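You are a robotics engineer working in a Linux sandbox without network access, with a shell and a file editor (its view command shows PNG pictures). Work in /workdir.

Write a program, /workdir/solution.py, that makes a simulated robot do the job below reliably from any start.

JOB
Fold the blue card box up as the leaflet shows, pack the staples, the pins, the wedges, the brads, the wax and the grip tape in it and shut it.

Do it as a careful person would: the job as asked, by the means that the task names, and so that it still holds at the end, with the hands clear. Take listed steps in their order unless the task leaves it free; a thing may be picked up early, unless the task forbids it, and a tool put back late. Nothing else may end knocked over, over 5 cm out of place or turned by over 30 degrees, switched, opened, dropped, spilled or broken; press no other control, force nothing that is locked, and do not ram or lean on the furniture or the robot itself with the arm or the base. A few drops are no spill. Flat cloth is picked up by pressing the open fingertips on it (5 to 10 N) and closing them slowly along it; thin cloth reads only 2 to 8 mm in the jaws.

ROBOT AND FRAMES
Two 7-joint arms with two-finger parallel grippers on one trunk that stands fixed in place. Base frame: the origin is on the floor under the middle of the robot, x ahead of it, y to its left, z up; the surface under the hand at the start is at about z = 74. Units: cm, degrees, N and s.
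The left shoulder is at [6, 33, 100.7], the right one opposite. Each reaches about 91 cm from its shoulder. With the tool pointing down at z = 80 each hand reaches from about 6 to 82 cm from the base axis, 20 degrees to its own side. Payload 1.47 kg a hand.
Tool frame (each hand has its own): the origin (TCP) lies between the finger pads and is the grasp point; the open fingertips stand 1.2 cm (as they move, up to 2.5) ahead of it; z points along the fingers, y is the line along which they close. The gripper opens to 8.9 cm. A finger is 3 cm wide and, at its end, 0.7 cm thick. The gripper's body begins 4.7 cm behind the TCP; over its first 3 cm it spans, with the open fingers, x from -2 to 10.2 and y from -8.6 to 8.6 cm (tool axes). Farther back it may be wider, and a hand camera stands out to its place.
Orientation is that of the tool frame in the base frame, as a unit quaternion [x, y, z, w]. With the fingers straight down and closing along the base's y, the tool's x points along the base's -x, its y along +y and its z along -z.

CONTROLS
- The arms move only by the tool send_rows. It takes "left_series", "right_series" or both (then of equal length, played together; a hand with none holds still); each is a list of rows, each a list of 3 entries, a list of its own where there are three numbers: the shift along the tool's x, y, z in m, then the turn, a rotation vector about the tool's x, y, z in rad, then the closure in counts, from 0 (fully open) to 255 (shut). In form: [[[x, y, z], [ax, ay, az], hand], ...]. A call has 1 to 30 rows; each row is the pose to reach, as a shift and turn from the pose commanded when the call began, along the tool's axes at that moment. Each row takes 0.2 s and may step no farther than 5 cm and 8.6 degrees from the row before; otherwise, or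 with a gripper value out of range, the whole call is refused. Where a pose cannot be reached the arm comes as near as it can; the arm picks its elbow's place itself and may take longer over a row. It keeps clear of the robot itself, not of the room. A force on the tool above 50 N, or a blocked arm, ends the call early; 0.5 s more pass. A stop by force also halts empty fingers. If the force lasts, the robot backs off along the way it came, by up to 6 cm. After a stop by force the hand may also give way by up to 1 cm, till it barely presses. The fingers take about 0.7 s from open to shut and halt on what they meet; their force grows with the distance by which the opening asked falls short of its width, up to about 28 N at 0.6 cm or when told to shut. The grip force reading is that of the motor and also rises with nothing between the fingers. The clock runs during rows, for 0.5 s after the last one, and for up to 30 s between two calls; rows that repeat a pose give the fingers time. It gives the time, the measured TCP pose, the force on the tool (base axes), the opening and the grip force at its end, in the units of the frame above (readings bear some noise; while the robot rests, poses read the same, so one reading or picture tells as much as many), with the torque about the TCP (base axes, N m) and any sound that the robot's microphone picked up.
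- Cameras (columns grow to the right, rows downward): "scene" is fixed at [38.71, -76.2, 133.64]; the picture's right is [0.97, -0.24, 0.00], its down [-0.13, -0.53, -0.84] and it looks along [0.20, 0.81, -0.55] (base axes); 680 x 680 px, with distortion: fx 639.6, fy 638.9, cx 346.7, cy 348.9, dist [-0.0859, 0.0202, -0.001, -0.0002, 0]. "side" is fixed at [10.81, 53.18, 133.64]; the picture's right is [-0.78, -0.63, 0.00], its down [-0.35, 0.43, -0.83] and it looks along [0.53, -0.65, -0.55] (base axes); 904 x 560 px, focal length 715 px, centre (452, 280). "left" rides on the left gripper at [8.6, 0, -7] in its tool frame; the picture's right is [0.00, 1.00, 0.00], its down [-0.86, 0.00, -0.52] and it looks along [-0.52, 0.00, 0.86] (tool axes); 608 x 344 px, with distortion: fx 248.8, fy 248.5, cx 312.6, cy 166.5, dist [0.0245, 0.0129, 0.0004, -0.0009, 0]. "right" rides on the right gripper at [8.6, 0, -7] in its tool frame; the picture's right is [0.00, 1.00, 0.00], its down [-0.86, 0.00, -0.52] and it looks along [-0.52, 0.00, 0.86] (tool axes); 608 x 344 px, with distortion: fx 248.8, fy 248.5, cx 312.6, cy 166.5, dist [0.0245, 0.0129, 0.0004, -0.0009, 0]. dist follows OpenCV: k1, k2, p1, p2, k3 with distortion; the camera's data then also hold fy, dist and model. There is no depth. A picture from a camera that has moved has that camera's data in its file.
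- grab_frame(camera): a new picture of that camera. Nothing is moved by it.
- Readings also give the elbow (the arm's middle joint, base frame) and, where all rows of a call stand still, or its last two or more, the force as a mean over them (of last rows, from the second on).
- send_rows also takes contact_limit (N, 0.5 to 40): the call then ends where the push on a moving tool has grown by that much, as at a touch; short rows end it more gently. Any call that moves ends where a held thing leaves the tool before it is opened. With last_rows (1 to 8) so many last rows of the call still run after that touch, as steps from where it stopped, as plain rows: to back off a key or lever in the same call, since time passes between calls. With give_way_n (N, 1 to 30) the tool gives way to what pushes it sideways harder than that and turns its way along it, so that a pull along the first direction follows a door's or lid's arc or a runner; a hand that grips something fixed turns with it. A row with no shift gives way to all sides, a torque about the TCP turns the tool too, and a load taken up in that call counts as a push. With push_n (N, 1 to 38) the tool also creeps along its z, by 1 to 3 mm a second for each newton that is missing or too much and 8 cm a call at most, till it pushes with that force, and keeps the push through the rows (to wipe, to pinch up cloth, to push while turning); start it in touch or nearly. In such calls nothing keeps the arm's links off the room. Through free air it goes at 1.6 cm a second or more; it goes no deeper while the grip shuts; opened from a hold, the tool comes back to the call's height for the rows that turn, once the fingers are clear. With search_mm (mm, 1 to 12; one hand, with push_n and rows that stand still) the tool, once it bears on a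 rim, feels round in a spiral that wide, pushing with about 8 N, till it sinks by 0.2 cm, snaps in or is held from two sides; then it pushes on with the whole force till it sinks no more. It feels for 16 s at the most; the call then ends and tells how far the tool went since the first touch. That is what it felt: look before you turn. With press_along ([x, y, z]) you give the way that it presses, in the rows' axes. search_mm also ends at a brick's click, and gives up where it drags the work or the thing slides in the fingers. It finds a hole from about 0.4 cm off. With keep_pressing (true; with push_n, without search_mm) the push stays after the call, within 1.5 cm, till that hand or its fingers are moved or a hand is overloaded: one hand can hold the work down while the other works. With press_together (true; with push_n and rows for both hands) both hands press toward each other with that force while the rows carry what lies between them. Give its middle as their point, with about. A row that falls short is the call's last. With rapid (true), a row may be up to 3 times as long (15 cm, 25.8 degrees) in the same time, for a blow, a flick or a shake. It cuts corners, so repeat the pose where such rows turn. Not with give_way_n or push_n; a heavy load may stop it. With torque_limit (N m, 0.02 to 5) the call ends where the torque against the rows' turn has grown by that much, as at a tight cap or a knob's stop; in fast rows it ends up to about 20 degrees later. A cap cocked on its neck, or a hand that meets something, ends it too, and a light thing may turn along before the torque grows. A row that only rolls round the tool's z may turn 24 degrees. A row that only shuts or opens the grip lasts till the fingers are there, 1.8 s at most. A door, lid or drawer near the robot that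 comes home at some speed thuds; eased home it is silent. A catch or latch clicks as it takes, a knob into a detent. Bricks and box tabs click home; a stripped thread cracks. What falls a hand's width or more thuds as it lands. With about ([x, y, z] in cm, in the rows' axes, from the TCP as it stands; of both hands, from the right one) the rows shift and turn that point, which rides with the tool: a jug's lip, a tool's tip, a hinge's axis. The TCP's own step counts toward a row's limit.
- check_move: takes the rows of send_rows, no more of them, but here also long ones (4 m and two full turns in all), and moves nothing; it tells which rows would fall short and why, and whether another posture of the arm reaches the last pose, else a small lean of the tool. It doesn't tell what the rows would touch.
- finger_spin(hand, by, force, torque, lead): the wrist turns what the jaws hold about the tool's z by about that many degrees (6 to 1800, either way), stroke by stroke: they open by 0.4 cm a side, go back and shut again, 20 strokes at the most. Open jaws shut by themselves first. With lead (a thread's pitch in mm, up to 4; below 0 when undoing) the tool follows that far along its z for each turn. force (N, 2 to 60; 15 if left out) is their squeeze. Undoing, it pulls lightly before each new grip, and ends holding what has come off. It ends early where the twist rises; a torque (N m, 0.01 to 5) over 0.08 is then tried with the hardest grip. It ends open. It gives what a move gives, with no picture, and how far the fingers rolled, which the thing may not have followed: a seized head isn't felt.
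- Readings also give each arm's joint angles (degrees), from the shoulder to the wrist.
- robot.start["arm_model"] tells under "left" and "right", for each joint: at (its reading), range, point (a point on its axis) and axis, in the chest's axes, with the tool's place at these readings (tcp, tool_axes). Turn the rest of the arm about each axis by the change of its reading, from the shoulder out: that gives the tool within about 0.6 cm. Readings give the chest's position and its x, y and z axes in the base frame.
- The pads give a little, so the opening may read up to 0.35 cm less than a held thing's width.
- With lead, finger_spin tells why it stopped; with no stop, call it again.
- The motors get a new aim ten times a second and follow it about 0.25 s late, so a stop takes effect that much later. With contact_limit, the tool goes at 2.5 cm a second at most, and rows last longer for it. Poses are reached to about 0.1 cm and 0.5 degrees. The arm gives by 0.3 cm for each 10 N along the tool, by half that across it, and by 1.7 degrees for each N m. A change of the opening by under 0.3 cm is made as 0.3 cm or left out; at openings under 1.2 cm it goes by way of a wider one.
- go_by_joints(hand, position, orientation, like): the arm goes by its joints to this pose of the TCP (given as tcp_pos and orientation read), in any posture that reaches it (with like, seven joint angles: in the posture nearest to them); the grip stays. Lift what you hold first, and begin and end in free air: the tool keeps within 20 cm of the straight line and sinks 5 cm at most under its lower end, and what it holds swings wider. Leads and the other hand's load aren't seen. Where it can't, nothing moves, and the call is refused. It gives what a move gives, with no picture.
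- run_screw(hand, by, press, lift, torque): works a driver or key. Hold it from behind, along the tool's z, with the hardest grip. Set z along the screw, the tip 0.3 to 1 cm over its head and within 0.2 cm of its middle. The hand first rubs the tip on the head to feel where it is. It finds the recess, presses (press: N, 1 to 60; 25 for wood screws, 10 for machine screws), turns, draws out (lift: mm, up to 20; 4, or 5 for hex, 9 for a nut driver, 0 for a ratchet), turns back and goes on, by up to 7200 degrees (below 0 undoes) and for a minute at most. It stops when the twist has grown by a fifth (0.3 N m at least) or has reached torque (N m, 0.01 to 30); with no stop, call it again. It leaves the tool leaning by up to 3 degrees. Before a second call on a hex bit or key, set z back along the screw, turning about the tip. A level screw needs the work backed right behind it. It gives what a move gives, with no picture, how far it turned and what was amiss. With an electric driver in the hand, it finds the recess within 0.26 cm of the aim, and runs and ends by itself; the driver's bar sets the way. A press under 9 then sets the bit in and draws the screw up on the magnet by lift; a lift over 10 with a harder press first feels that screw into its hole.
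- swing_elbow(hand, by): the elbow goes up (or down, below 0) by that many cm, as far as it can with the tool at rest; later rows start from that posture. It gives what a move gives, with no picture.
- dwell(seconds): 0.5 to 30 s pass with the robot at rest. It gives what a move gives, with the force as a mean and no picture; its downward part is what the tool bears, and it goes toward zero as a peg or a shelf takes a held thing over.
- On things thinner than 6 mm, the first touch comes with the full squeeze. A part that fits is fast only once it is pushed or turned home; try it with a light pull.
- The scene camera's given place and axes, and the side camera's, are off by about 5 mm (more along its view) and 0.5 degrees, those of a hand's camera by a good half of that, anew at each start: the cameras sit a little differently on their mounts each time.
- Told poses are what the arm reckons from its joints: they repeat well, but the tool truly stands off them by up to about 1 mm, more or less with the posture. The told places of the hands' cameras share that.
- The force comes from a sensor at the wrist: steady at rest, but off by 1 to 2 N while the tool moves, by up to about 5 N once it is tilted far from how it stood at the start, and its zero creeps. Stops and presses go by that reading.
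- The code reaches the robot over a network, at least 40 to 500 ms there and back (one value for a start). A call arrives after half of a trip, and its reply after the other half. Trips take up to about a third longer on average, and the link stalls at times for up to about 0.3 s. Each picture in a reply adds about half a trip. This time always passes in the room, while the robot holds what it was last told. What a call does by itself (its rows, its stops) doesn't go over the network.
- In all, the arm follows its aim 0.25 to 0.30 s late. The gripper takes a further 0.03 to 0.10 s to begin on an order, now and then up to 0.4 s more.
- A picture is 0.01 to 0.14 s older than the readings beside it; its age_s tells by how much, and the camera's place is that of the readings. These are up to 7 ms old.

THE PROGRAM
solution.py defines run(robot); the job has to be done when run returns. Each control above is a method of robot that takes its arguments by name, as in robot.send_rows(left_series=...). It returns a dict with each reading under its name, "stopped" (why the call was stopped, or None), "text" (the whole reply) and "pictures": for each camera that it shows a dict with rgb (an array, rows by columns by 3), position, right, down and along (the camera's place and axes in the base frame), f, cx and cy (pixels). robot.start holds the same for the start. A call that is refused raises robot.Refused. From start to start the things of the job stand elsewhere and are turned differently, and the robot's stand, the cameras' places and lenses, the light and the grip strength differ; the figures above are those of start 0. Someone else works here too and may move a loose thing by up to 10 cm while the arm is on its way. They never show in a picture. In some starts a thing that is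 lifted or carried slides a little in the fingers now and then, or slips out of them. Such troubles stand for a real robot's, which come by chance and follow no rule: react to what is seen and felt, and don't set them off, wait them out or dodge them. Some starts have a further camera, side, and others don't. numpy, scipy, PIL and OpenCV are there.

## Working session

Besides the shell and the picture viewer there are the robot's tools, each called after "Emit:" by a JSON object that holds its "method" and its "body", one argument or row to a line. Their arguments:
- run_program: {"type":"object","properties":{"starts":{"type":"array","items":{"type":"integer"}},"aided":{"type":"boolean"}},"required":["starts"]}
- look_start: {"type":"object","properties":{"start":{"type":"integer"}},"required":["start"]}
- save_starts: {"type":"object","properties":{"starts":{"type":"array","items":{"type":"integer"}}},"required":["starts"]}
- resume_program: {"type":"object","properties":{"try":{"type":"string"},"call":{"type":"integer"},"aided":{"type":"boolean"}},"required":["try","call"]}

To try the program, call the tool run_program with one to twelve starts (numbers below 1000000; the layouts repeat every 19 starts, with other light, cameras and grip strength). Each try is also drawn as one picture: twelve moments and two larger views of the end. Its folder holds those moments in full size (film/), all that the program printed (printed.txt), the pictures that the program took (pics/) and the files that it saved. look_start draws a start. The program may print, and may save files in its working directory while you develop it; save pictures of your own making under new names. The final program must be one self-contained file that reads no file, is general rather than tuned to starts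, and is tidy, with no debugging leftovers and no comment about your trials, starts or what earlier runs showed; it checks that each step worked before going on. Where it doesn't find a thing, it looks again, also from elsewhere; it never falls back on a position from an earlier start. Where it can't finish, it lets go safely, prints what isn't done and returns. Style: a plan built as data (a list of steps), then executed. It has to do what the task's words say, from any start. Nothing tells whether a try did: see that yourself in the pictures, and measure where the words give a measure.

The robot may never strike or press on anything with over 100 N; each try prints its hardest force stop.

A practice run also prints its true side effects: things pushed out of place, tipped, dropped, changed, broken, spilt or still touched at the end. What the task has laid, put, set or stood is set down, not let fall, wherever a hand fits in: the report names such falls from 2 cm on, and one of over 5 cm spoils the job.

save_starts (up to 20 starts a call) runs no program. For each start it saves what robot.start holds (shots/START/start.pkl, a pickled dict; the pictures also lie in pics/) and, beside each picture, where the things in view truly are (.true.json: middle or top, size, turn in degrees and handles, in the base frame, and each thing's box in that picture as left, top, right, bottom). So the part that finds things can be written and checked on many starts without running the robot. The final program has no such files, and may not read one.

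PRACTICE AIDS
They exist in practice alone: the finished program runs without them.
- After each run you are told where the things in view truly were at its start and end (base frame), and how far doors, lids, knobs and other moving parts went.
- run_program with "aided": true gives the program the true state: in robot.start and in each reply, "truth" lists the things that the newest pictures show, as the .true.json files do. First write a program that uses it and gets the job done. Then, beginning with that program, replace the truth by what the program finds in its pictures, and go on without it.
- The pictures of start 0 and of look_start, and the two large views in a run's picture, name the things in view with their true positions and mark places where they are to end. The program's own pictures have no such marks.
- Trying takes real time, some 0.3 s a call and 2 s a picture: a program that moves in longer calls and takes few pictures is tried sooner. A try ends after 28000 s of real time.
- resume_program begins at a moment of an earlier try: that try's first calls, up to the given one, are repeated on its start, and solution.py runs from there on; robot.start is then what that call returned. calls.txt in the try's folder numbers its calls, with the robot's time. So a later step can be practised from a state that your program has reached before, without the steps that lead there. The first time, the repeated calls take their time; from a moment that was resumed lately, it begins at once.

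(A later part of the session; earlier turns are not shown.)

View /tmp/all_scene.png

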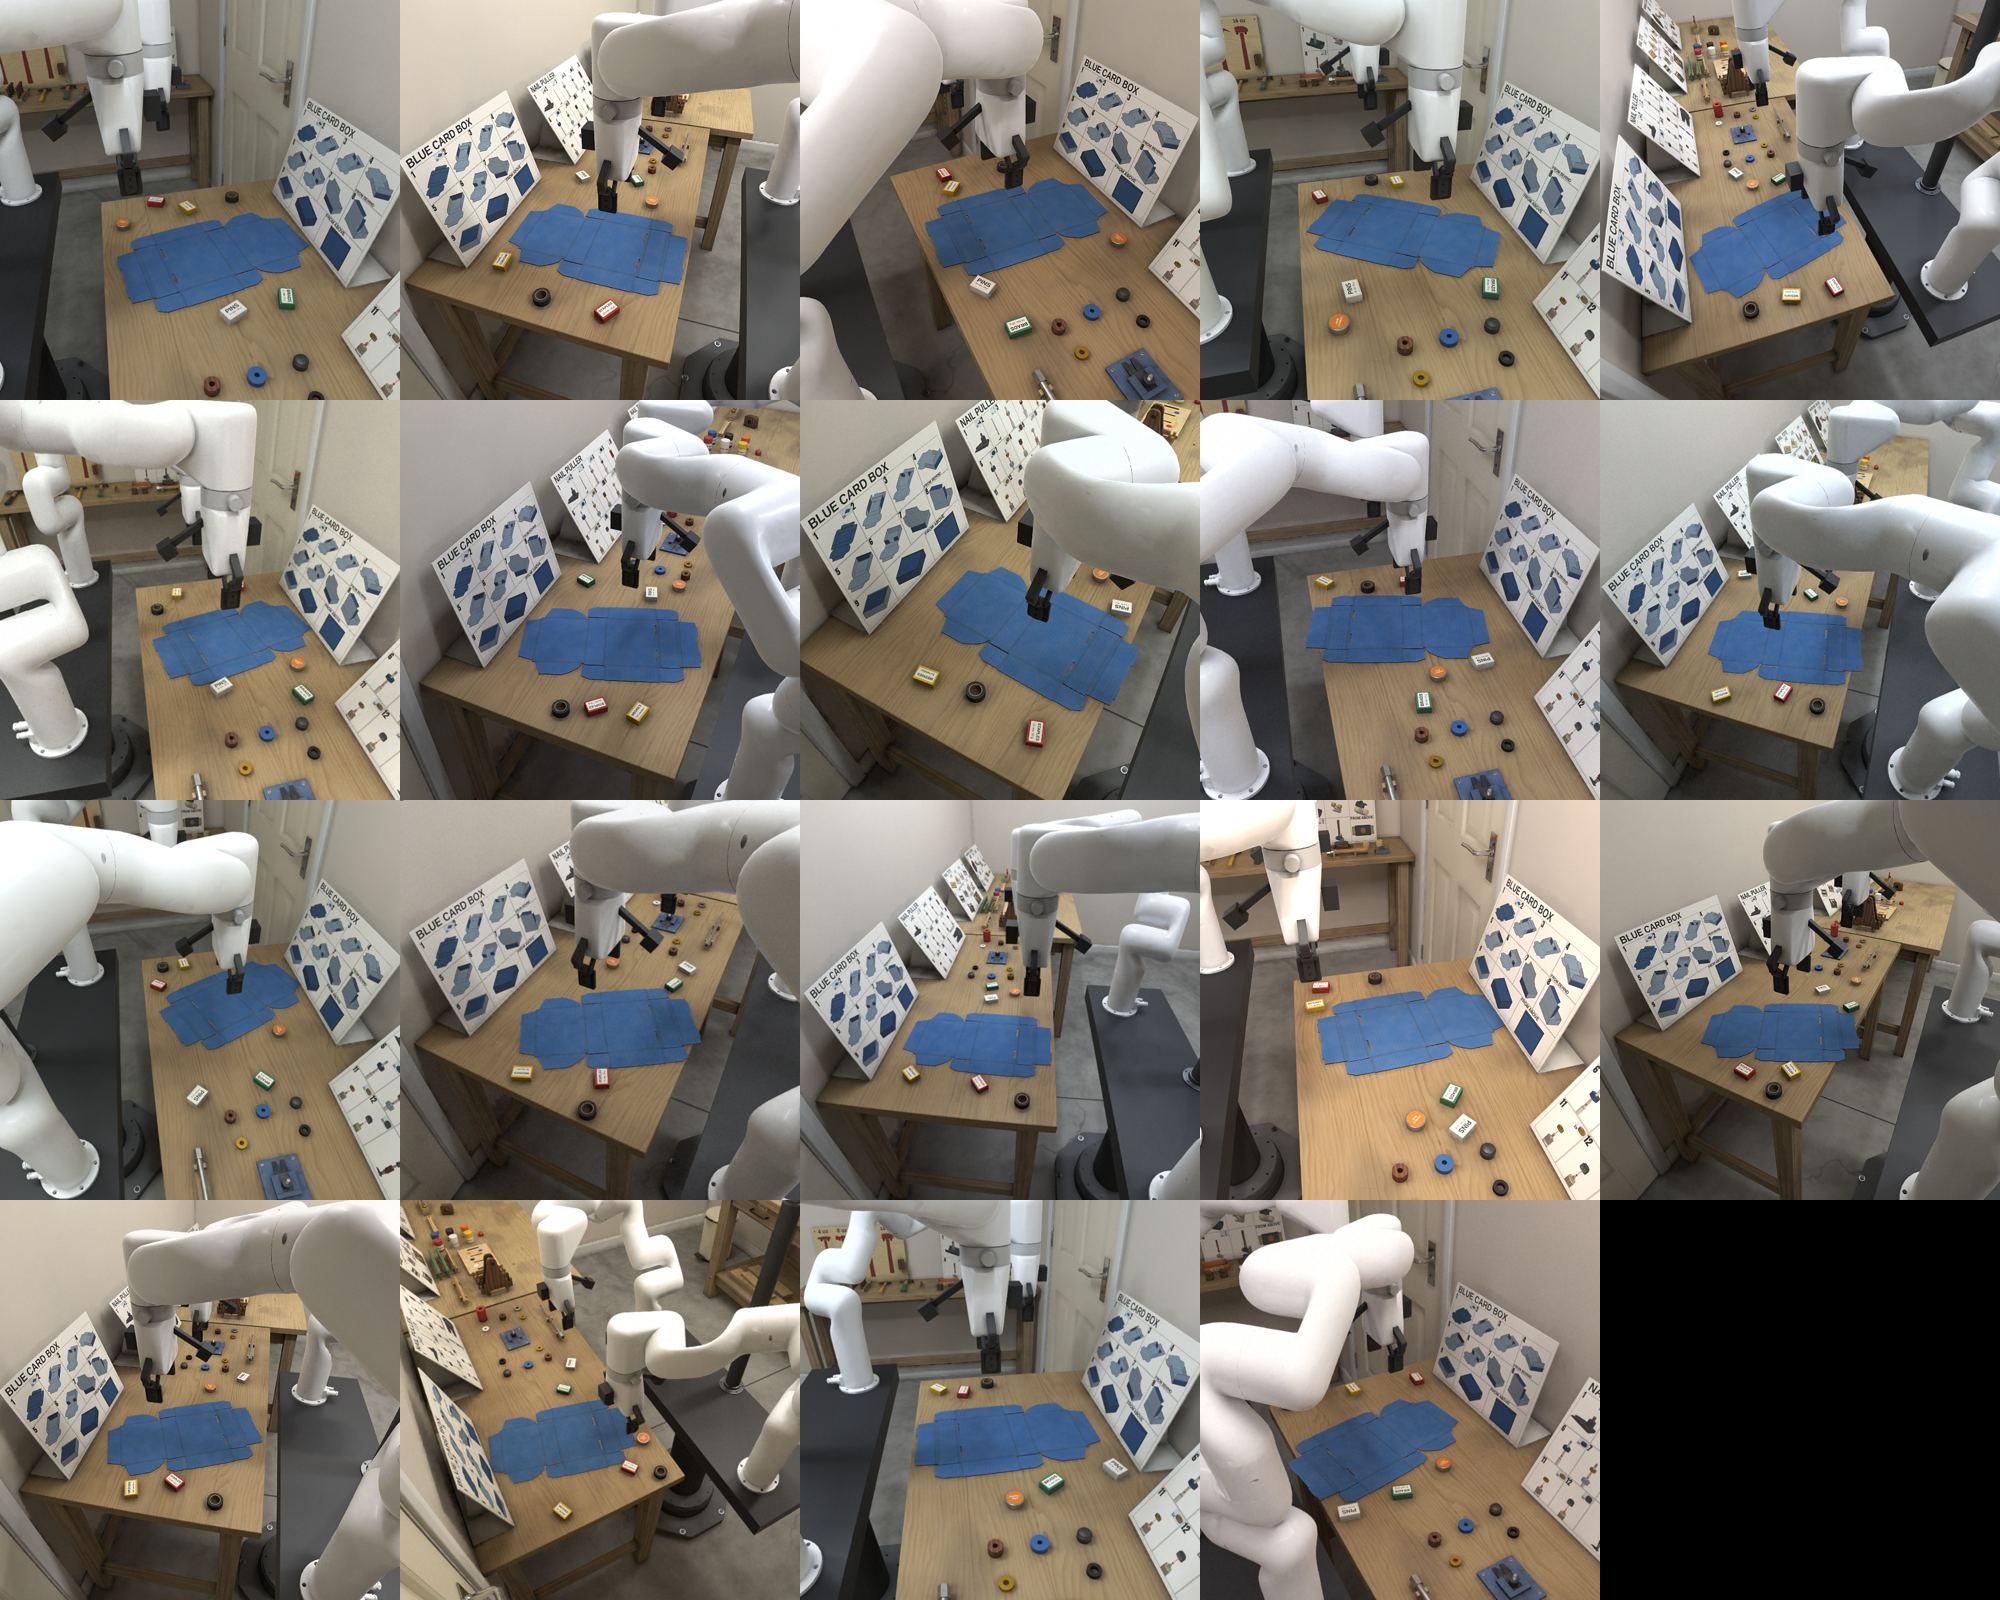

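```bash
cd /workdir; cat > /tmp/tab.py <<'E'
import json,glob,pickle,numpy as np
names=set()
for i in range(19):
    T={}
    for f in glob.glob(f'shots/{i}/pics/*.true.json'):
        for t in json.load(open(f))['things']: T[t['name']]=t
    names|=set(T)
    b=T['blue card box']
    s=pickle.load(open(f'shots/{i}/start.pkl','rb'))
    yaw=np.radians(b['yaw']+90); c=np.array(b['centre'][:2])
    R=np.array([[np.cos(yaw),np.sin(yaw)],[-np.sin(yaw),np.cos(yaw)]])
    print(i,b['centre'],b['size'],b['yaw']+90,list(s['pictures']),s['left_tcp_pos'],s['right_tcp_pos'],s['chest position'])
    print('    ',{n:(np.round(R@(np.array(T[n]['centre'][:2])-c),1).tolist(),T[n]['yaw']) for n in ['staples','pins','wedges','brads','wax','grip tape'] if n in T})
print(names)
for i in range(19):
    T={}
    for f in glob.glob(f'shots/{i}/pics/*.true.json'):
        for t in json.load(open(f))['things']: T[t['name']]=t
    b=T['blue card box']
    ax=T['blue card box front wall']['axis']
    yaw=np.radians(b['yaw']+90); c=np.array(b['centre'][:2])
    R=np.array([[np.cos(yaw),np.sin(yaw)],[-np.sin(yaw),np.cos(yaw)]])
    if i in(0,1,2,3,8):
      print(i)
      for n,t in T.items():
        if 'pivot' in t:
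            print('  ',n,'c',np.round(R@(np.array(t['centre'][:2])-c),1),'p',np.round(R@(np.array(t['pivot'][:2])-c),2),'ax',np.round(R@t['axis'][:2],2),[np.round(R@(np.array(h[:2])-c),1) for h in t.get('handles',[])],t['shut_open'],t['now'])
E
python3 /tmp/tab.py
```

```text
0 [51.8, -9.8, 74.1] [17.3, 13.8, 0.3] 8.0 ['scene', 'right', 'left', 'side'] [48.84, 11.44, 102.17] [39.08, -24.75, 107.5] [0.0, -0.01, 100.71]
     {'staples': ([-1.5, 27.2], 155.0), 'pins': ([1.5, -19.0], 24.0), 'wedges': ([5.9, 20.5], -66.0), 'brads': ([13.4, -20.0], -109.0), 'wax': ([-12.9, 19.6], -33.0), 'grip tape': ([20.1, 20.8], -176.0)}
1 [48.7, 5.0, 74.1] [17.3, 13.8, 0.3] 1.0 ['scene', 'right', 'left', 'side'] [45.92, 18.42, 102.05] [43.87, -14.79, 105.78] [0.01, 0.01, 100.71]
     {'staples': ([-2.9, 20.4], -122.0), 'pins': ([19.3, -27.0], 140.0), 'wedges': ([25.8, 14.2], 95.0), 'brads': ([1.7, -30.0], 127.0), 'wax': ([-5.1, -19.8], 178.0), 'grip tape': ([12.0, 21.1], -119.0)}
2 [50.2, -0.8, 74.1] [17.3, 13.8, 0.3] -3.0 ['scene', 'right', 'left', 'side'] [48.26, 22.88, 99.7] [43.87, -14.7, 102.76] [-0.01, -0.0, 100.7]
     {'staples': ([-6.7, 25.1], 92.0), 'pins': ([-11.0, -17.2], -57.0), 'wedges': ([-6.6, 18.1], 45.0), 'brads': ([-8.3, -29.1], 175.0), 'wax': ([23.9, -17.2], -85.0), 'grip tape': ([11.0, 21.9], -63.0)}
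3 [45.9, -11.1, 74.1] [17.3, 13.8, 0.3] -33.0 ['scene', 'right', 'left', 'side'] [46.04, 4.72, 102.0] [49.55, -36.95, 101.18] [0.03, -0.0, 100.71]
     {'staples': ([-21.4, 6.7], -73.0), 'pins': ([2.9, -23.8], 94.0), 'wedges': ([-4.1, 21.5], 93.0), 'brads': ([29.0, -14.0], -114.0), 'wax': ([4.4, -32.3], -112.0), 'grip tape': ([-11.6, 20.4], -91.0)}
4 [41.7, 2.9, 74.1] [17.3, 13.8, 0.3] 16.0 ['scene', 'right', 'left', 'side'] [40.05, 23.17, 104.55] [41.93, -19.49, 107.43] [0.02, 0.0, 100.7]
     {'staples': ([-0.1, 23.6], 101.0), 'pins': ([2.0, -30.3], 119.0), 'wedges': ([10.6, 19.5], -19.0), 'brads': ([-9.3, -19.7], -156.0), 'wax': ([-0.3, -22.0], -165.0), 'grip tape': ([21.1, 17.1], -128.0)}
5 [47.3, -11.2, 74.1] [17.3, 13.8, 0.3] 12.0 ['scene', 'right', 'left', 'side'] [45.2, 10.01, 98.32] [42.15, -32.78, 107.27] [-0.01, -0.0, 100.69]
     {'staples': ([19.9, 22.3], 72.0), 'pins': ([-6.7, -16.3], 21.0), 'wedges': ([-2.4, 26.6], 79.0), 'brads': ([10.2, -26.6], -73.0), 'wax': ([14.9, -17.9], -53.0), 'grip tape': ([-11.3, 20.7], -55.0)}
6 [42.4, -0.8, 74.1] [17.3, 13.8, 0.3] 20.0 ['scene', 'right', 'left', 'side'] [37.35, 11.85, 107.69] [44.1, -14.0, 103.53] [-0.01, -0.01, 100.7]
     {'staples': ([7.8, 22.0], 44.0), 'pins': ([-5.2, -19.1], -71.0), 'wedges': ([-1.7, 23.4], -101.0), 'brads': ([14.0, -24.5], 161.0), 'wax': ([-13.4, -23.2], -179.0), 'grip tape': ([15.5, 23.1], -9.0)}
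7 [40.9, -9.5, 74.1] [17.3, 13.8, 0.3] -4.0 ['scene', 'right', 'left', 'side'] [38.96, 3.81, 105.38] [44.48, -36.84, 100.43] [0.0, -0.01, 100.69]
     {'staples': ([-7.4, 21.5], 109.0), 'pins': ([-8.9, -16.0], 15.0), 'wedges': ([17.5, 23.3], 8.0), 'brads': ([12.6, -19.5], 0.0), 'wax': ([-0.3, -22.9], 71.0), 'grip tape': ([7.1, 20.5], 59.0)}
8 [40.8, 3.9, 74.1] [17.3, 13.8, 0.3] -14.0 ['scene', 'right', 'left', 'side'] [42.94, 17.31, 102.22] [44.37, -13.19, 100.52] [-0.01, 0.01, 100.69]
     {'staples': ([8.2, 19.5], 169.0), 'pins': ([25.6, -13.9], -177.0), 'wedges': ([-15.6, 18.7], 130.0), 'brads': ([11.3, -26.7], 80.0), 'wax': ([14.8, -18.2], -171.0), 'grip tape': ([-3.0, 16.7], -170.0)}
9 [41.1, 3.9, 74.1] [17.3, 13.8, 0.3] 11.0 ['scene', 'right', 'left', 'side'] [40.82, 21.81, 108.11] [37.14, -12.52, 107.04] [-0.01, -0.01, 100.7]
     {'staples': ([4.0, 17.6], -103.0), 'pins': ([25.3, -29.7], 24.0), 'wedges': ([20.4, 20.1], 39.0), 'brads': ([-0.1, -21.4], -38.0), 'wax': ([-10.9, -18.4], 166.0), 'grip tape': ([-5.3, 20.6], -18.0)}
10 [48.3, 9.0, 74.1] [17.3, 13.8, 0.3] 22.0 ['scene', 'right', 'left', 'side'] [36.88, 27.96, 108.16] [45.46, -8.68, 102.03] [-0.01, -0.0, 100.7]
     {'staples': ([-12.0, 18.0], -40.0), 'pins': ([-22.8, -23.4], -138.0), 'wedges': ([0.5, 23.0], 95.0), 'brads': ([-6.3, -28.9], 127.0), 'wax': ([7.9, -18.4], 82.0), 'grip tape': ([-6.4, 25.7], -119.0)}
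11 [42.3, 1.9, 74.1] [17.3, 13.8, 0.3] 32.0 ['scene', 'right', 'left', 'side'] [42.69, 17.84, 104.99] [37.92, -9.72, 106.27] [-0.0, 0.0, 100.71]
     {'staples': ([8.9, 16.6], -61.0), 'pins': ([-20.5, -20.6], 158.0), 'wedges': ([27.2, 13.7], 24.0), 'brads': ([-14.8, -13.6], 70.0), 'wax': ([1.7, -25.4], -22.0), 'grip tape': ([12.8, 24.6], -24.0)}
12 [48.8, -10.3, 74.1] [17.3, 13.8, 0.3] -1.0 ['scene', 'right', 'left', 'side'] [38.97, 3.79, 107.52] [43.07, -34.42, 102.8] [-0.0, -0.0, 100.69]
     {'staples': ([2.2, 17.5], 128.0), 'pins': ([5.0, -21.2], 20.0), 'wedges': ([21.8, 16.8], 139.0), 'brads': ([5.9, -29.7], -160.0), 'wax': ([-3.4, -26.5], 51.0), 'grip tape': ([-9.7, 21.6], -82.0)}
13 [53.6, -9.6, 74.1] [17.3, 13.8, 0.3] 2.0 ['scene', 'right', 'left', 'side'] [38.97, 3.89, 106.25] [37.67, -26.8, 107.08] [-0.01, 0.0, 100.71]
     {'staples': ([-14.7, 20.8], 171.0), 'pins': ([6.4, -32.4], -145.0), 'wedges': ([-17.1, 12.6], 4.0), 'brads': ([7.2, -24.4], -132.0), 'wax': ([-1.8, -28.6], -142.0), 'grip tape': ([0.8, 21.3], 94.0)}
14 [50.2, -0.8, 74.1] [17.3, 13.8, 0.3] 26.0 ['scene', 'right', 'left', 'side'] [43.93, 14.59, 102.45] [42.5, -18.46, 104.78] [0.0, 0.0, 100.71]
     {'staples': ([13.9, 17.7], 173.0), 'pins': ([-7.8, -20.9], -127.0), 'wedges': ([2.1, 17.5], -30.0), 'brads': ([-16.9, -10.9], 57.0), 'wax': ([-20.6, -27.2], 119.0), 'grip tape': ([5.9, 23.8], -147.0)}
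15 [40.5, -7.7, 74.1] [17.3, 13.8, 0.3] 23.0 ['scene', 'right', 'left', 'side'] [45.24, 9.84, 104.94] [44.34, -28.0, 98.03] [0.0, -0.0, 100.7]
     {'staples': ([10.9, 17.3], 149.0), 'pins': ([-21.2, -23.7], -112.0), 'wedges': ([22.2, 17.2], -71.0), 'brads': ([11.0, -23.5], 114.0), 'wax': ([-7.8, -20.5], -53.0), 'grip tape': ([2.1, 25.4], -76.0)}
16 [47.9, -5.6, 74.1] [17.3, 13.8, 0.3] -14.0 ['scene', 'right', 'left', 'side'] [44.05, 14.26, 106.0] [42.8, -24.37, 107.87] [0.0, 0.02, 100.69]
     {'staples': ([-12.8, 15.6], -55.0), 'pins': ([-3.8, -31.9], -124.0), 'wedges': ([9.6, 25.0], 113.0), 'brads': ([0.9, -20.3], -46.0), 'wax': ([-19.8, 6.6], -165.0), 'grip tape': ([-21.2, 19.4], -22.0)}
17 [43.6, 0.2, 74.1] [17.3, 13.8, 0.3] 2.0 ['scene', 'right', 'left', 'side'] [57.03, 21.8, 99.07] [43.82, -14.94, 104.11] [-0.02, -0.01, 100.71]
     {'staples': ([-3.6, 21.7], -104.0), 'pins': ([27.2, -17.8], -67.0), 'wedges': ([-11.2, 24.4], -45.0), 'brads': ([11.9, -19.4], 31.0), 'wax': ([3.3, -22.6], -1.0), 'grip tape': ([4.1, 25.6], -151.0)}
18 [35.9, 5.8, 74.1] [17.3, 13.8, 0.3] 9.0 ['scene', 'right', 'left', 'side'] [40.21, 22.97, 108.07] [39.02, -3.98, 107.31] [0.01, 0.01, 100.69]
     {'staples': ([32.3, 16.9], -96.0), 'pins': ([-13.9, -15.9], 166.0), 'wedges': ([13.5, 24.4], 92.0), 'brads': ([-0.7, -18.3], 160.0), 'wax': ([13.0, -17.5], -179.0), 'grip tape': ([-5.5, 29.8], 151.0)}
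{'stop collar', 'blue card box right lid wing', 'blue card box lid', 'brass ferrule', 'blue card box left lid wing', 'pins', 'blue card box right front ear', 'blue card box back wall', 'blue card box front wall', 'blue card box left side', 'staples', 'leather grip', 'blue card box left front ear', 'blue card box', 'blue card box right side', 'brads', 'cap nut', 'wax', 'blue card box left back ear', 'blue card box inner wall', 'blue card box wall top', 'blue card box right back ear', 'wedges', 'blue card box inside', 'grip tape'}
0
   blue card box left side c [-0.1 11.1] p [0.01 8.68] ax [1.   0.01] [] [90.0, 0.0] 0.0
   blue card box left back ear c [ 9.2 11.1] p [ 6.52 11.2 ] ax [ 0.01 -1.  ] [array([11.3, 10.1])] [90.0, 0.0] 0.0
   blue card box left front ear c [-9.6 11. ] p [-6.62 11.13] ax [-0.01  1.  ] [array([-11.8,  10. ])] [90.0, 0.0] -0.0
   blue card box right front ear c [ -9.4 -11.1] p [ -6.52 -11.2 ] ax [-0.01  1.  ] [array([-11.7, -10.7])] [90.0, 0.0] -0.0
   blue card box left lid wing c [18.4 10.1] p [18.13  8.26] ax [1.   0.01] [array([19.5, 11.5])] [90.0, 0.0] 0.0
   blue card box inner wall c [-14.8  -0. ] p [-12.33  -0.08] ax [-0.01  1.  ] [array([-16.3,  -0.1])] [90.0, 0.0] 0.0
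   blue card box wall top c [-12.  -0.] p [-11.72  -0.07] ax [-0.01  1.  ] [] [90.0, 0.0] -0.0
   blue card box front wall c [-9.3 -0.1] p [-6.87 -0.04] ax [-0.01  1.  ] [] [90.0, 0.0] -0.0
1
   blue card box left side c [-0.  11.1] p [-0.05  8.6 ] ax [1. 0.] [] [90.0, 0.0] 0.0
   blue card box left front ear c [-9.5 11.1] p [-6.61 11.12] ax [-0.  1.] [array([-11.8,  10.1])] [90.0, 0.0] -0.0
   blue card box left back ear c [ 9.2 11. ] p [ 6.49 11.09] ax [ 0. -1.] [array([11.3, 10.1])] [90.0, 0.0] 0.0
   blue card box front wall c [-9.4 -0. ] p [-6.9   0.02] ax [-0.  1.] [] [90.0, 0.0] -0.0
   blue card box wall top c [-12.1   0. ] p [-11.7   0. ] ax [-0.  1.] [] [90.0, 0.0] -0.0
   blue card box right front ear c [ -9.5 -11. ] p [ -6.59 -11.09] ax [-0.  1.] [array([-11.8, -10.6])] [90.0, 0.0] -0.0
   blue card box right side c [  0.  -11.1] p [-0.05 -8.6 ] ax [-1. -0.] [] [90.0, 0.0] 0.0
   blue card box back wall c [9.3 0. ] p [ 6.9  -0.02] ax [ 0. -1.] [] [90.0, 0.0] -0.0
2
   blue card box left side c [ 0. 11.] p [0.05 8.61] ax [1. 0.] [] [90.0, 0.0] 0.0
   blue card box right front ear c [ -9.5 -11. ] p [ -6.62 -11.16] ax [-0.  1.] [array([-11.8, -10.6])] [90.0, 0.0] -0.0
   blue card box left front ear c [-9.5 11. ] p [-6.59 11.07] ax [-0.  1.] [array([-11.7,  10.1])] [90.0, 0.0] -0.0
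   blue card box right side c [ -0.  -11.1] p [-0.04 -8.71] ax [-1. -0.] [] [90.0, 0.0] 0.0
   blue card box left back ear c [ 9.2 11. ] p [ 6.53 11.06] ax [ 0. -1.] [array([11.3, 10. ])] [90.0, 0.0] 0.0
   blue card box front wall c [-9.3  0. ] p [-6.91  0.04] ax [-0.  1.] [] [90.0, 0.0] -0.0
   blue card box right back ear c [  9.2 -11.1] p [  6.49 -11.18] ax [ 0. -1.] [array([ 11.3, -10.6])] [90.0, 0.0] 0.0
   blue card box wall top c [-12.1  -0. ] p [-1.172e+01 -1.000e-02] ax [-0.  1.] [] [90.0, 0.0] -0.0
3
   blue card box left front ear c [-9.6 11.1] p [-6.61 11.09] ax [-0.  1.] [array([-11.9,  10. ])] [90.0, 0.0] -0.0
   blue card box right lid wing c [18.4 -9.8] p [18.24 -8.07] ax [-1. -0.] [array([ 19.6, -11.2])] [90.0, 0.0] 0.0
   blue card box left side c [-0.1 11.2] p [-0.03  8.68] ax [1. 0.] [] [90.0, 0.0] 0.0
   blue card box right back ear c [  9.4 -11. ] p [  6.61 -11.09] ax [ 0. -1.] [array([ 11.4, -10.5])] [90.0, 0.0] 0.0
   blue card box front wall c [-9.3  0. ] p [-6.93  0.03] ax [-0.  1.] [] [90.0, 0.0] -0.0Traceback (most recent call last):
  File "/tmp/tab.py", line 20, in <module>
    ax=T['blue card box front wall']['axis']
       ~^^^^^^^^^^^^^^^^^^^^^^^^^^^^
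KeyError: 'blue card box front wall'
```

```bash
cd /workdir; cat > /tmp/crop.py <<'E'
import cv2, numpy as np
im=cv2.imread('shots/7/pics/000_scene.png')
cv2.imwrite('/tmp/c1.png',cv2.resize(im[40:400,0:320],None,fx=4,fy=4,interpolation=cv2.INTER_CUBIC))
E
python3 /tmp/crop.py
python3 -c "
from PIL import Image
ims=[Image.open(f'shots/{i}/pics/000_side.png').resize((500,310)) for i in range(19)]
W=Image.new('RGB',(2000,1550))
for i,m in enumerate(ims): W.paste(m,((i%4)*500,(i//4)*310))
W.save('/tmp/all_side.png')
"
```

```text
(no output)
```

View /tmp/c1.png

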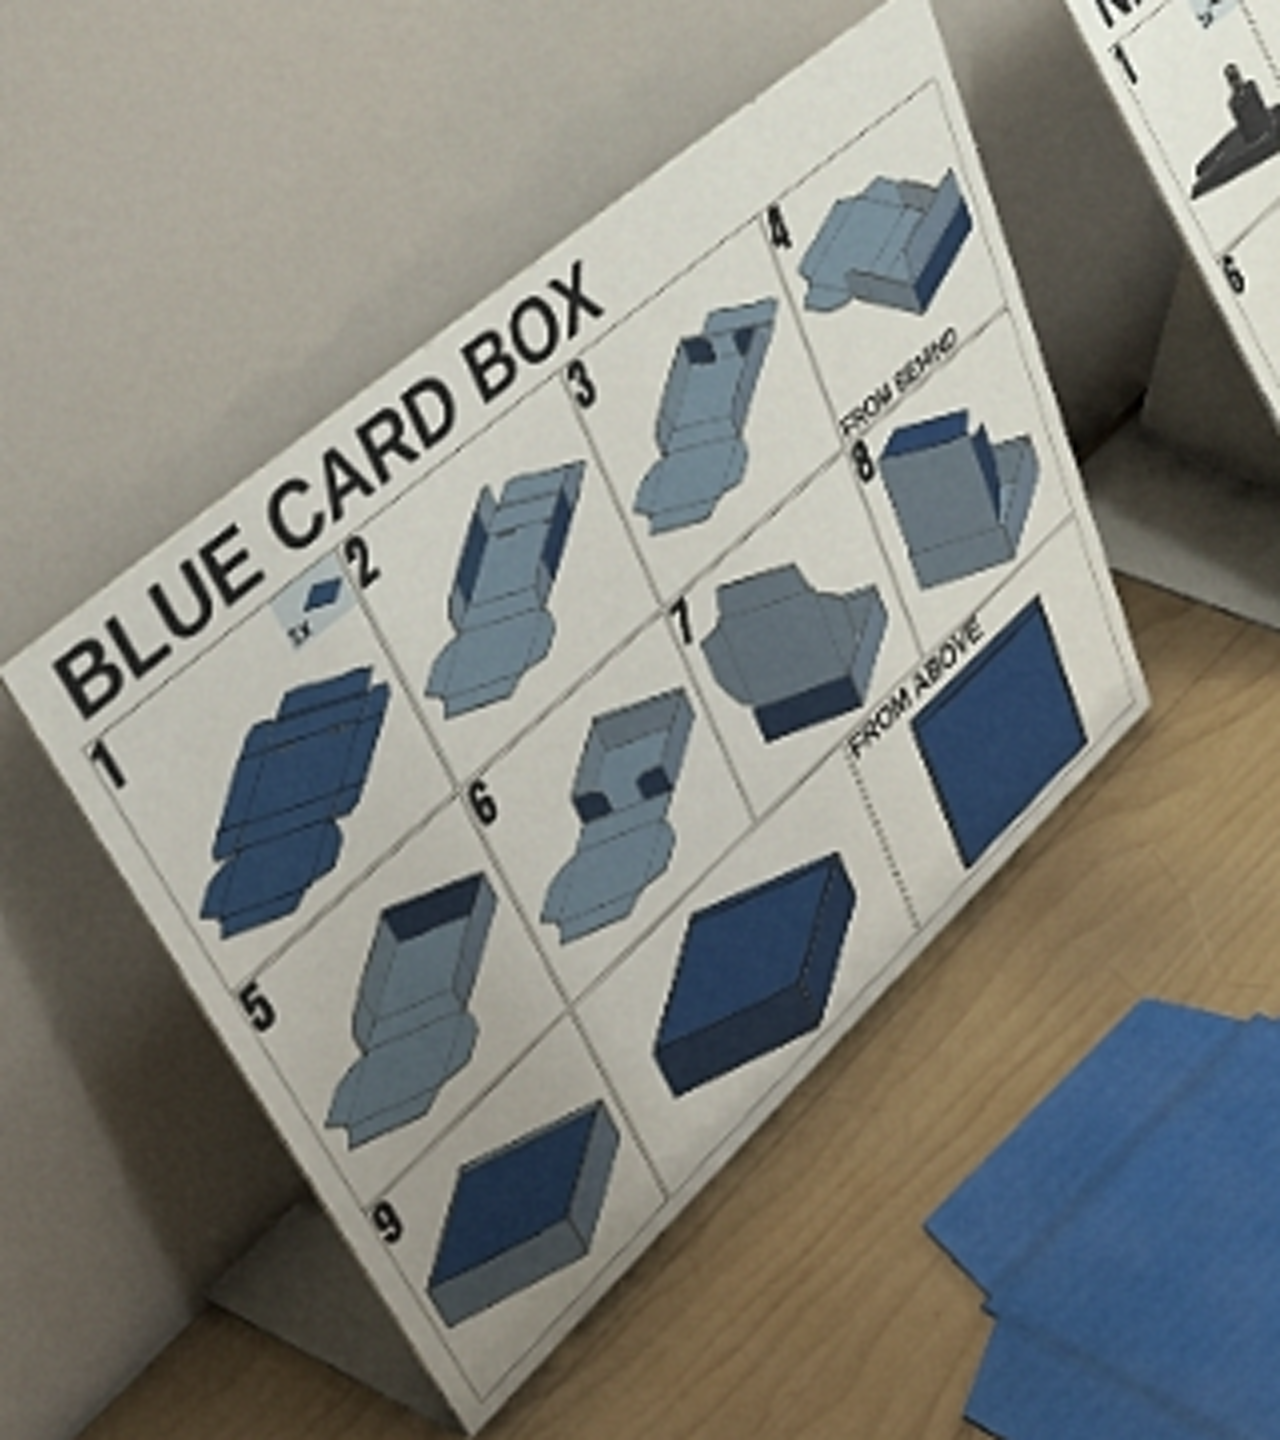

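View /tmp/all_side.png

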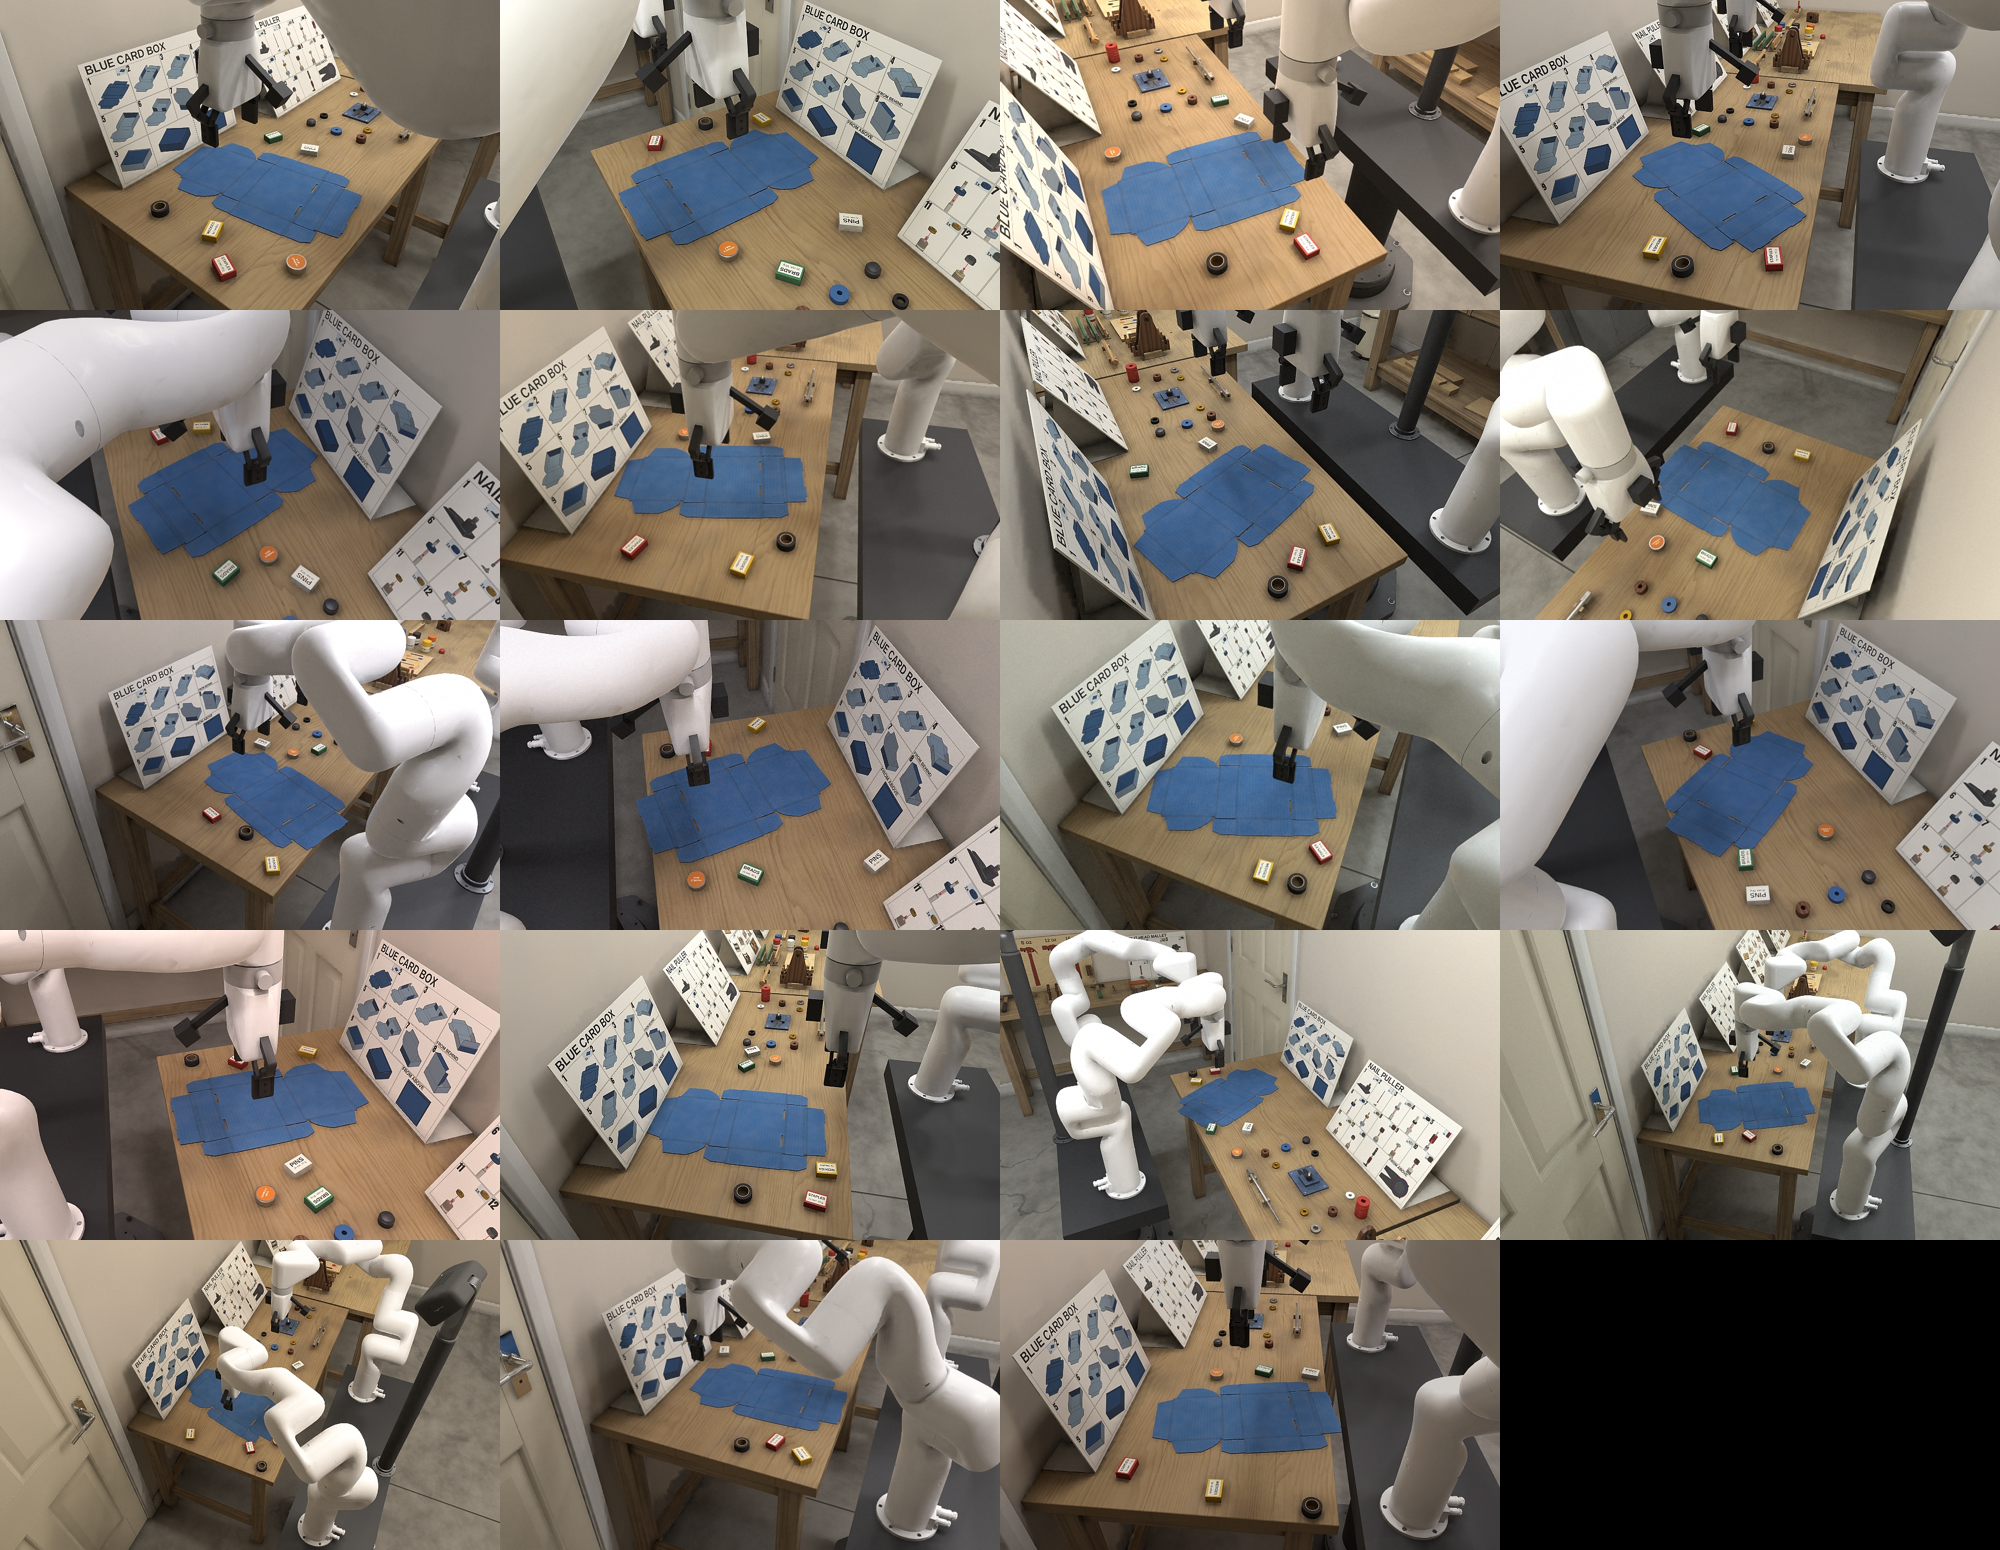

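```bash
mkdir -p /workdir/dev && cd /workdir/dev && cat > lib0.py <<'E'
import numpy as np, cv2, math, pickle, time
from scipy.spatial.transform import Rotation as Rot, Slerp

def unit(v):
    v=np.asarray(v,float); return v/np.linalg.norm(v)
def rot(axis,deg):
    return Rot.from_rotvec(unit(axis)*math.radians(deg)).as_matrix()
X,Y,Z=np.eye(3)
DOWN=np.diag([-1.,1.,-1.])
def frame(z,y):
    z=unit(z); y=np.asarray(y,float); y=unit(y-z*(y@z))
    return np.column_stack([np.cross(y,z),y,z])

class Rig:
    def __init__(s,robot):
        s.robot=robot; s.last=robot.start; s.cmd={}; s.grip={'left':0,'right':0}
        for h in('left','right'):
            s.cmd[h]=s.pose(h)
        s.n=0
    def pose(s,h):
        return np.array(s.last[h+'_tcp_pos'],float),Rot.from_quat(s.last[h+'_orientation']).as_matrix()
    def force(s,h): return np.array(s.last[h+'_contact_force'])
    def play(s,paths,**kw):
        """paths: hand -> list of (p,R,grip), all the same length"""
        n=len(next(iter(paths.values())))
        for k in range(0,n,30):
            args={}
            for h,path in paths.items():
                p0,R0=s.cmd[h]
                args[h+'_series']=[[ (R0.T@(p-p0)/100).tolist(), Rot.from_matrix(R0.T@R).as_rotvec().tolist(), int(round(g))] for p,R,g in path[k:k+30]]
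            s.last=s.robot.send_rows(**args,**kw); s.n+=1
            for h,path in paths.items():
                p,R,g=path[k:k+30][-1]
                s.cmd[h]=(p,R); s.grip[h]=g
            if s.last['stopped']:
                for h in paths: s.cmd[h]=s.pose(h)
                break
        return s.last
    def move(s,step=3.0,turn=7.0,hold=0,kw={},**goals):
        n=1
        for h,g in goals.items():
            p0,R0=s.cmd[h]
            n=max(n,int(np.ceil(np.linalg.norm(np.array(g[0])-p0)/step)),int(np.ceil(np.degrees(Rot.from_matrix(R0.T@g[1]).magnitude())/turn)))
        paths={}
        for h,g in goals.items():
            p0,R0=s.cmd[h]; v=Rot.from_matrix(R0.T@g[1]).as_rotvec(); gr=g[2] if len(g)>2 else s.grip[h]
            paths[h]=[(p0+(np.array(g[0])-p0)*t,R0@Rot.from_rotvec(v*t).as_matrix(),gr) for t in list(np.arange(1,n+1)/n)+[1]*hold]
        return s.play(paths,**kw)
    def snap(s,cam,name):
        r=s.robot.grab_frame(camera=cam); p=r['pictures'][cam]
        pickle.dump(p,open(f'{name}.pkl','wb'))
        cv2.imwrite(f'{name}.png',p['rgb'][:,:,::-1])
        return r
CAM_P=np.array([8.6,0,-7.]); CAM_R=np.column_stack([[0,1,0],unit([-.8556,0,-.5176]),unit([-.5176,0,.8556])])
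def cam_pose(pos,along,right):
    a=unit(along); r=np.asarray(right,float); r=unit(r-a*(r@a)); C=np.column_stack([r,np.cross(a,r),a])
    R=C@CAM_R.T
    return np.array(pos)-R@CAM_P,R
E
cat > e1.py <<'E'
def run(robot):
    g=Rig(robot)
    print([k for k in robot.start], dir(robot))
    c=np.array([51.8,-9.8,74.0]); yaw=8.3
    Rb=rot(Z,yaw)
    r=g.move(right=([35,-35,105],DOWN))
    print(r['text']); print(list(r['pictures']))
    # blank from above
    for i,(u,v,h) in enumerate([(5,0,38),(-9,0,20),(5,0,20),(20,0,20),(-9,9,15),(9,9,15),(22,7,15),(-9,-9,15),(9,-9,15),(22,-7,15)]):
        p,R=cam_pose(c+Rb@[u,v,h],-Z,Rb@Y)
        r=g.move(left=(p,R)); print(i,r['stopped'],np.round(p,1),r['left_tcp_pos'],r['left_joint angles'])
        g.snap('left',f'blank{i}')
    g.move(left=([55,0,100],DOWN))
    for i,(y,z) in enumerate([(-5,100),(5,100),(-15,100)]):
        p,R=cam_pose([62,y,z],[1,0,-.55],Y)
        r=g.move(left=(p,R)); print(i,r['stopped'],np.round(p,1),r['left_tcp_pos'],r['left_joint angles'])
        g.snap('left',f'leaf{i}')
    print(r['text'])
E
cat lib0.py e1.py > ../solution.py
```

```text
(no output)
```

Emit:
{"method": "run_program", "body": {
  "starts": [0],
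  "aided": true
}}

```text
start 0: the program ran to its end; ended at 37 s after 28 calls; force stops 1, the hardest at 50 N; side effects: none; picture: runs/002_start0/film.png
truly, at the start (base frame, cm): blue card box middle [51.8, -9.8, 74.1], turned -82.0 degrees; staples middle [46.5, 16.9, 74.9], turned 155.0 degrees; blue card box inside top [52.0, -9.8, 74.3], turned -82.0 degrees; pins middle [55.9, -28.4, 74.9], turned 24.0 degrees; wedges middle [54.8, 11.3, 74.9], turned -66.0 degrees; brads middle [67.8, -27.7, 74.9], turned -109.0 degrees; wax middle [36.3, 7.8, 74.9], turned -33.0 degrees; grip tape middle [68.8, 13.6, 74.9], turned -176.0 degrees; blue card box left side middle [50.2, 1.2, 74.1], turned to 0.0 degrees (shut 90.0, open 0.0); blue card box left back ear middle [59.4, 2.5, 74.1], turned to 0.0 degrees (shut 90.0, open 0.0); blue card box left front ear middle [40.8, -0.2, 74.1], turned to -0.0 degrees (shut 90.0, open 0.0); blue card box right front ear middle [44.0, -22.1, 74.1], turned to -0.0 degrees (shut 90.0, open 0.0); blue card box left lid wing middle [68.6, 2.8, 74.1], turned to 0.0 degrees (shut 90.0, open 0.0); blue card box inner wall middle [37.2, -11.9, 74.1], turned to 0.0 degrees (shut 90.0, open 0.0); blue card box wall top middle [39.9, -11.5, 74.1], turned to -0.0 degrees (shut 90.0, open 0.0); blue card box front wall middle [42.6, -11.2, 74.1], turned to -0.0 degrees (shut 90.0, open 0.0)
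truly, at the end (base frame, cm): blue card box middle [47.7, -10.0, 74.1], turned -87.0 degrees; staples middle [46.5, 16.9, 74.9], turned 155.0 degrees; blue card box inside top [47.9, -10.0, 74.3], turned -87.0 degrees; pins middle [55.9, -28.4, 74.9], turned 24.0 degrees; wedges middle [54.8, 11.3, 74.9], turned -66.0 degrees; brads middle [67.8, -27.7, 74.9], turned -109.0 degrees; wax middle [34.9, 6.3, 74.9], turned -10.0 degrees; grip tape middle [68.8, 13.6, 74.9], turned -176.0 degrees; blue card box right side middle [48.3, -21.1, 74.2], turned to 0.1 degrees (shut 90.0, open 0.0); blue card box front wall middle [38.4, -10.5, 74.2], turned to 0.1 degrees (shut 90.0, open 0.0); blue card box right front ear middle [38.9, -21.6, 74.2], turned to 0.2 degrees (shut 90.0, open 0.0); blue card box wall top middle [35.7, -10.7, 74.2], turned to -0.0 degrees (shut 90.0, open 0.0); blue card box back wall middle [57.0, -9.5, 74.1], turned to 0.0 degrees (shut 90.0, open 0.0); blue card box inner wall middle [33.0, -10.8, 74.2], turned to -0.0 degrees (shut 90.0, open 0.0); blue card box right back ear middle [57.6, -20.5, 74.2], turned to 0.2 degrees (shut 90.0, open 0.0); blue card box left side middle [47.1, 1.0, 74.2], turned to 0.5 degrees (shut 90.0, open 0.0)
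truly, parts that move: blue card box left side turns from 90 (shut) to 0 (open) degrees: 0 at the start, -0.1 to 0.5 on the way, 0.5 at the end; blue card box left back ear turns from 90 (shut) to 0 (open) degrees: 0 at the start, 0 to 0.3 on the way, 0.3 at the end; blue card box left front ear turns from 90 (shut) to 0 (open) degrees: -0 at the start, -0 to 0.2 on the way, 0.2 at the end; blue card box right front ear turns from 90 (shut) to 0 (open) degrees: -0 at the start, -0 to 0.2 on the way, 0.2 at the end; blue card box left lid wing turns from 90 (shut) to 0 (open) degrees: 0 at the start, 0 to 0.1 on the way, 0.1 at the end; blue card box inner wall turns from 90 (shut) to 0 (open) degrees: 0 at the start, 0 to 0 on the way, -0 at the end; blue card box wall top turns from 90 (shut) to 0 (open) degrees: -0 at the start, -0 to -0 on the way, -0 at the end; blue card box front wall turns from 90 (shut) to 0 (open) degrees: -0 at the start, -0 to 0.1 on the way, 0.1 at the end
 0.03, 0.0]
right_gripper_width: 8.89
right_finger_force: 0.0
right_joint angles: [62.5, -57.6, -40.5, 133.3, -33.3, 95.5, -145.8]
right_elbow: [-1.4, -54.6, 119.8]
right joints allow a turn about the tool's z of: [360.0, -80.0]
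chest position: [0.0, -0.01, 100.71]
chest axes: [[1.0, 0.0, 0.0], [0.0, 1.0, 0.0], [0.0, 0.0, 1.0]]
[]
0 None [ 60.4  -8.5 101.6] [55.93, -0.88, 101.75] [27.2, 55.3, 7.7, 24.4, 6.4, 115.4, -140.6]
1 None [ 46.6 -10.6  83.6] [45.97, -1.93, 81.29] [25.9, 33.2, 12.1, 97.2, 7.3, 64.4, -142.1]
2 None [60.4 -8.5 83.6] [59.69, -0.68, 84.18] [23.2, 57.9, 10.3, 49.2, 2.8, 88.9, -145.5]
3 None [75.3 -6.4 83.6] [61.7, -0.43, 84.59] [24.7, 70.9, 9.5, 24.5, 2.2, 100.4, -145.8]
4 None [45.3 -1.7 78.6] [35.13, 5.68, 75.21] [21.5, 18.8, 16.3, 133.3, 11.2, 40.6, -146.8]
5 None [63.1  0.9 78.6] [51.2, 7.67, 77.35] [17.0, 36.4, 9.7, 98.5, 5.2, 62.1, -152.4]
6 None [76.3  0.8 78.6] [64.07, 6.84, 80.13] [17.3, 63.8, 8.6, 44.7, 1.6, 88.7, -153.0]
7 stopped in row 12 (left hand): the force on the tool passed its limit at 50 N (the readings are from after the stop); the commanded pose is now the measured one [ 47.9 -19.5  78.6] [41.16, -8.61, 75.88] [32.1, 39.8, 15.0, 97.2, 5.7, 55.9, -133.7]
8 None [ 65.7 -16.9  78.6] [53.05, -12.33, 77.09] [34.4, 79.2, 15.5, 23.1, 2.4, 95.2, -134.1]
9 None [ 78.3 -13.   78.6] [53.07, -12.34, 77.15] [34.4, 79.1, 15.4, 23.2, 2.4, 95.1, -134.1]
0 None [72.9 -5.  98.2] [45.77, -4.25, 96.11] [20.5, 2.4, 30.1, 124.5, -49.1, 38.7, -95.7]
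1 None [72.9  5.  98.2] [45.95, 5.72, 96.19] [16.7, -12.4, 21.9, 141.1, -41.4, 26.6, -108.8]
2 None [ 72.9 -15.   98.2] [45.48, -14.29, 96.06] [29.7, 19.5, 32.9, 104.5, -55.9, 52.4, -88.9]
time: 36.1
left_tcp_pos: [45.48, -14.29, 96.06]
left_orientation: [0.013, 0.949, 0.002, 0.314]
left_contact_force: [0.3, -0.1, 0.3]
left_torque: [0.01, 0.07, -0.01]
left_gripper_width: 8.89
left_finger_force: 0.2
left_joint angles: [29.7, 19.5, 32.9, 104.5, -55.9, 52.4, -88.9]
left_elbow: [16.7, 23.6, 126.9]
right_tcp_pos: [35.02, -34.98, 104.98]
right_orientation: [0.0, 1.0, 0.0, 0.0]
right_contact_force: [0.0, -0.1, -0.2]
right_torque: [0.01, -0.01, 0.0]
right_gripper_width: 8.89
right_finger_force: 0.1
right_joint angles: [63.3, -57.9, -40.7, 133.1, -33.7, 96.0, -145.3]
right_elbow: [-1.08, -54.81, 119.69]
left joints allow a turn about the tool's z of: [90.0, -270.0]
chest position: [0.0, -0.01, 100.71]
chest axes: [[1.0, 0.0, 0.0], [0.0, 1.0, 0.0], [0.0, 0.0, 1.0]]
stops so far: 1, the hardest at 50 N
```

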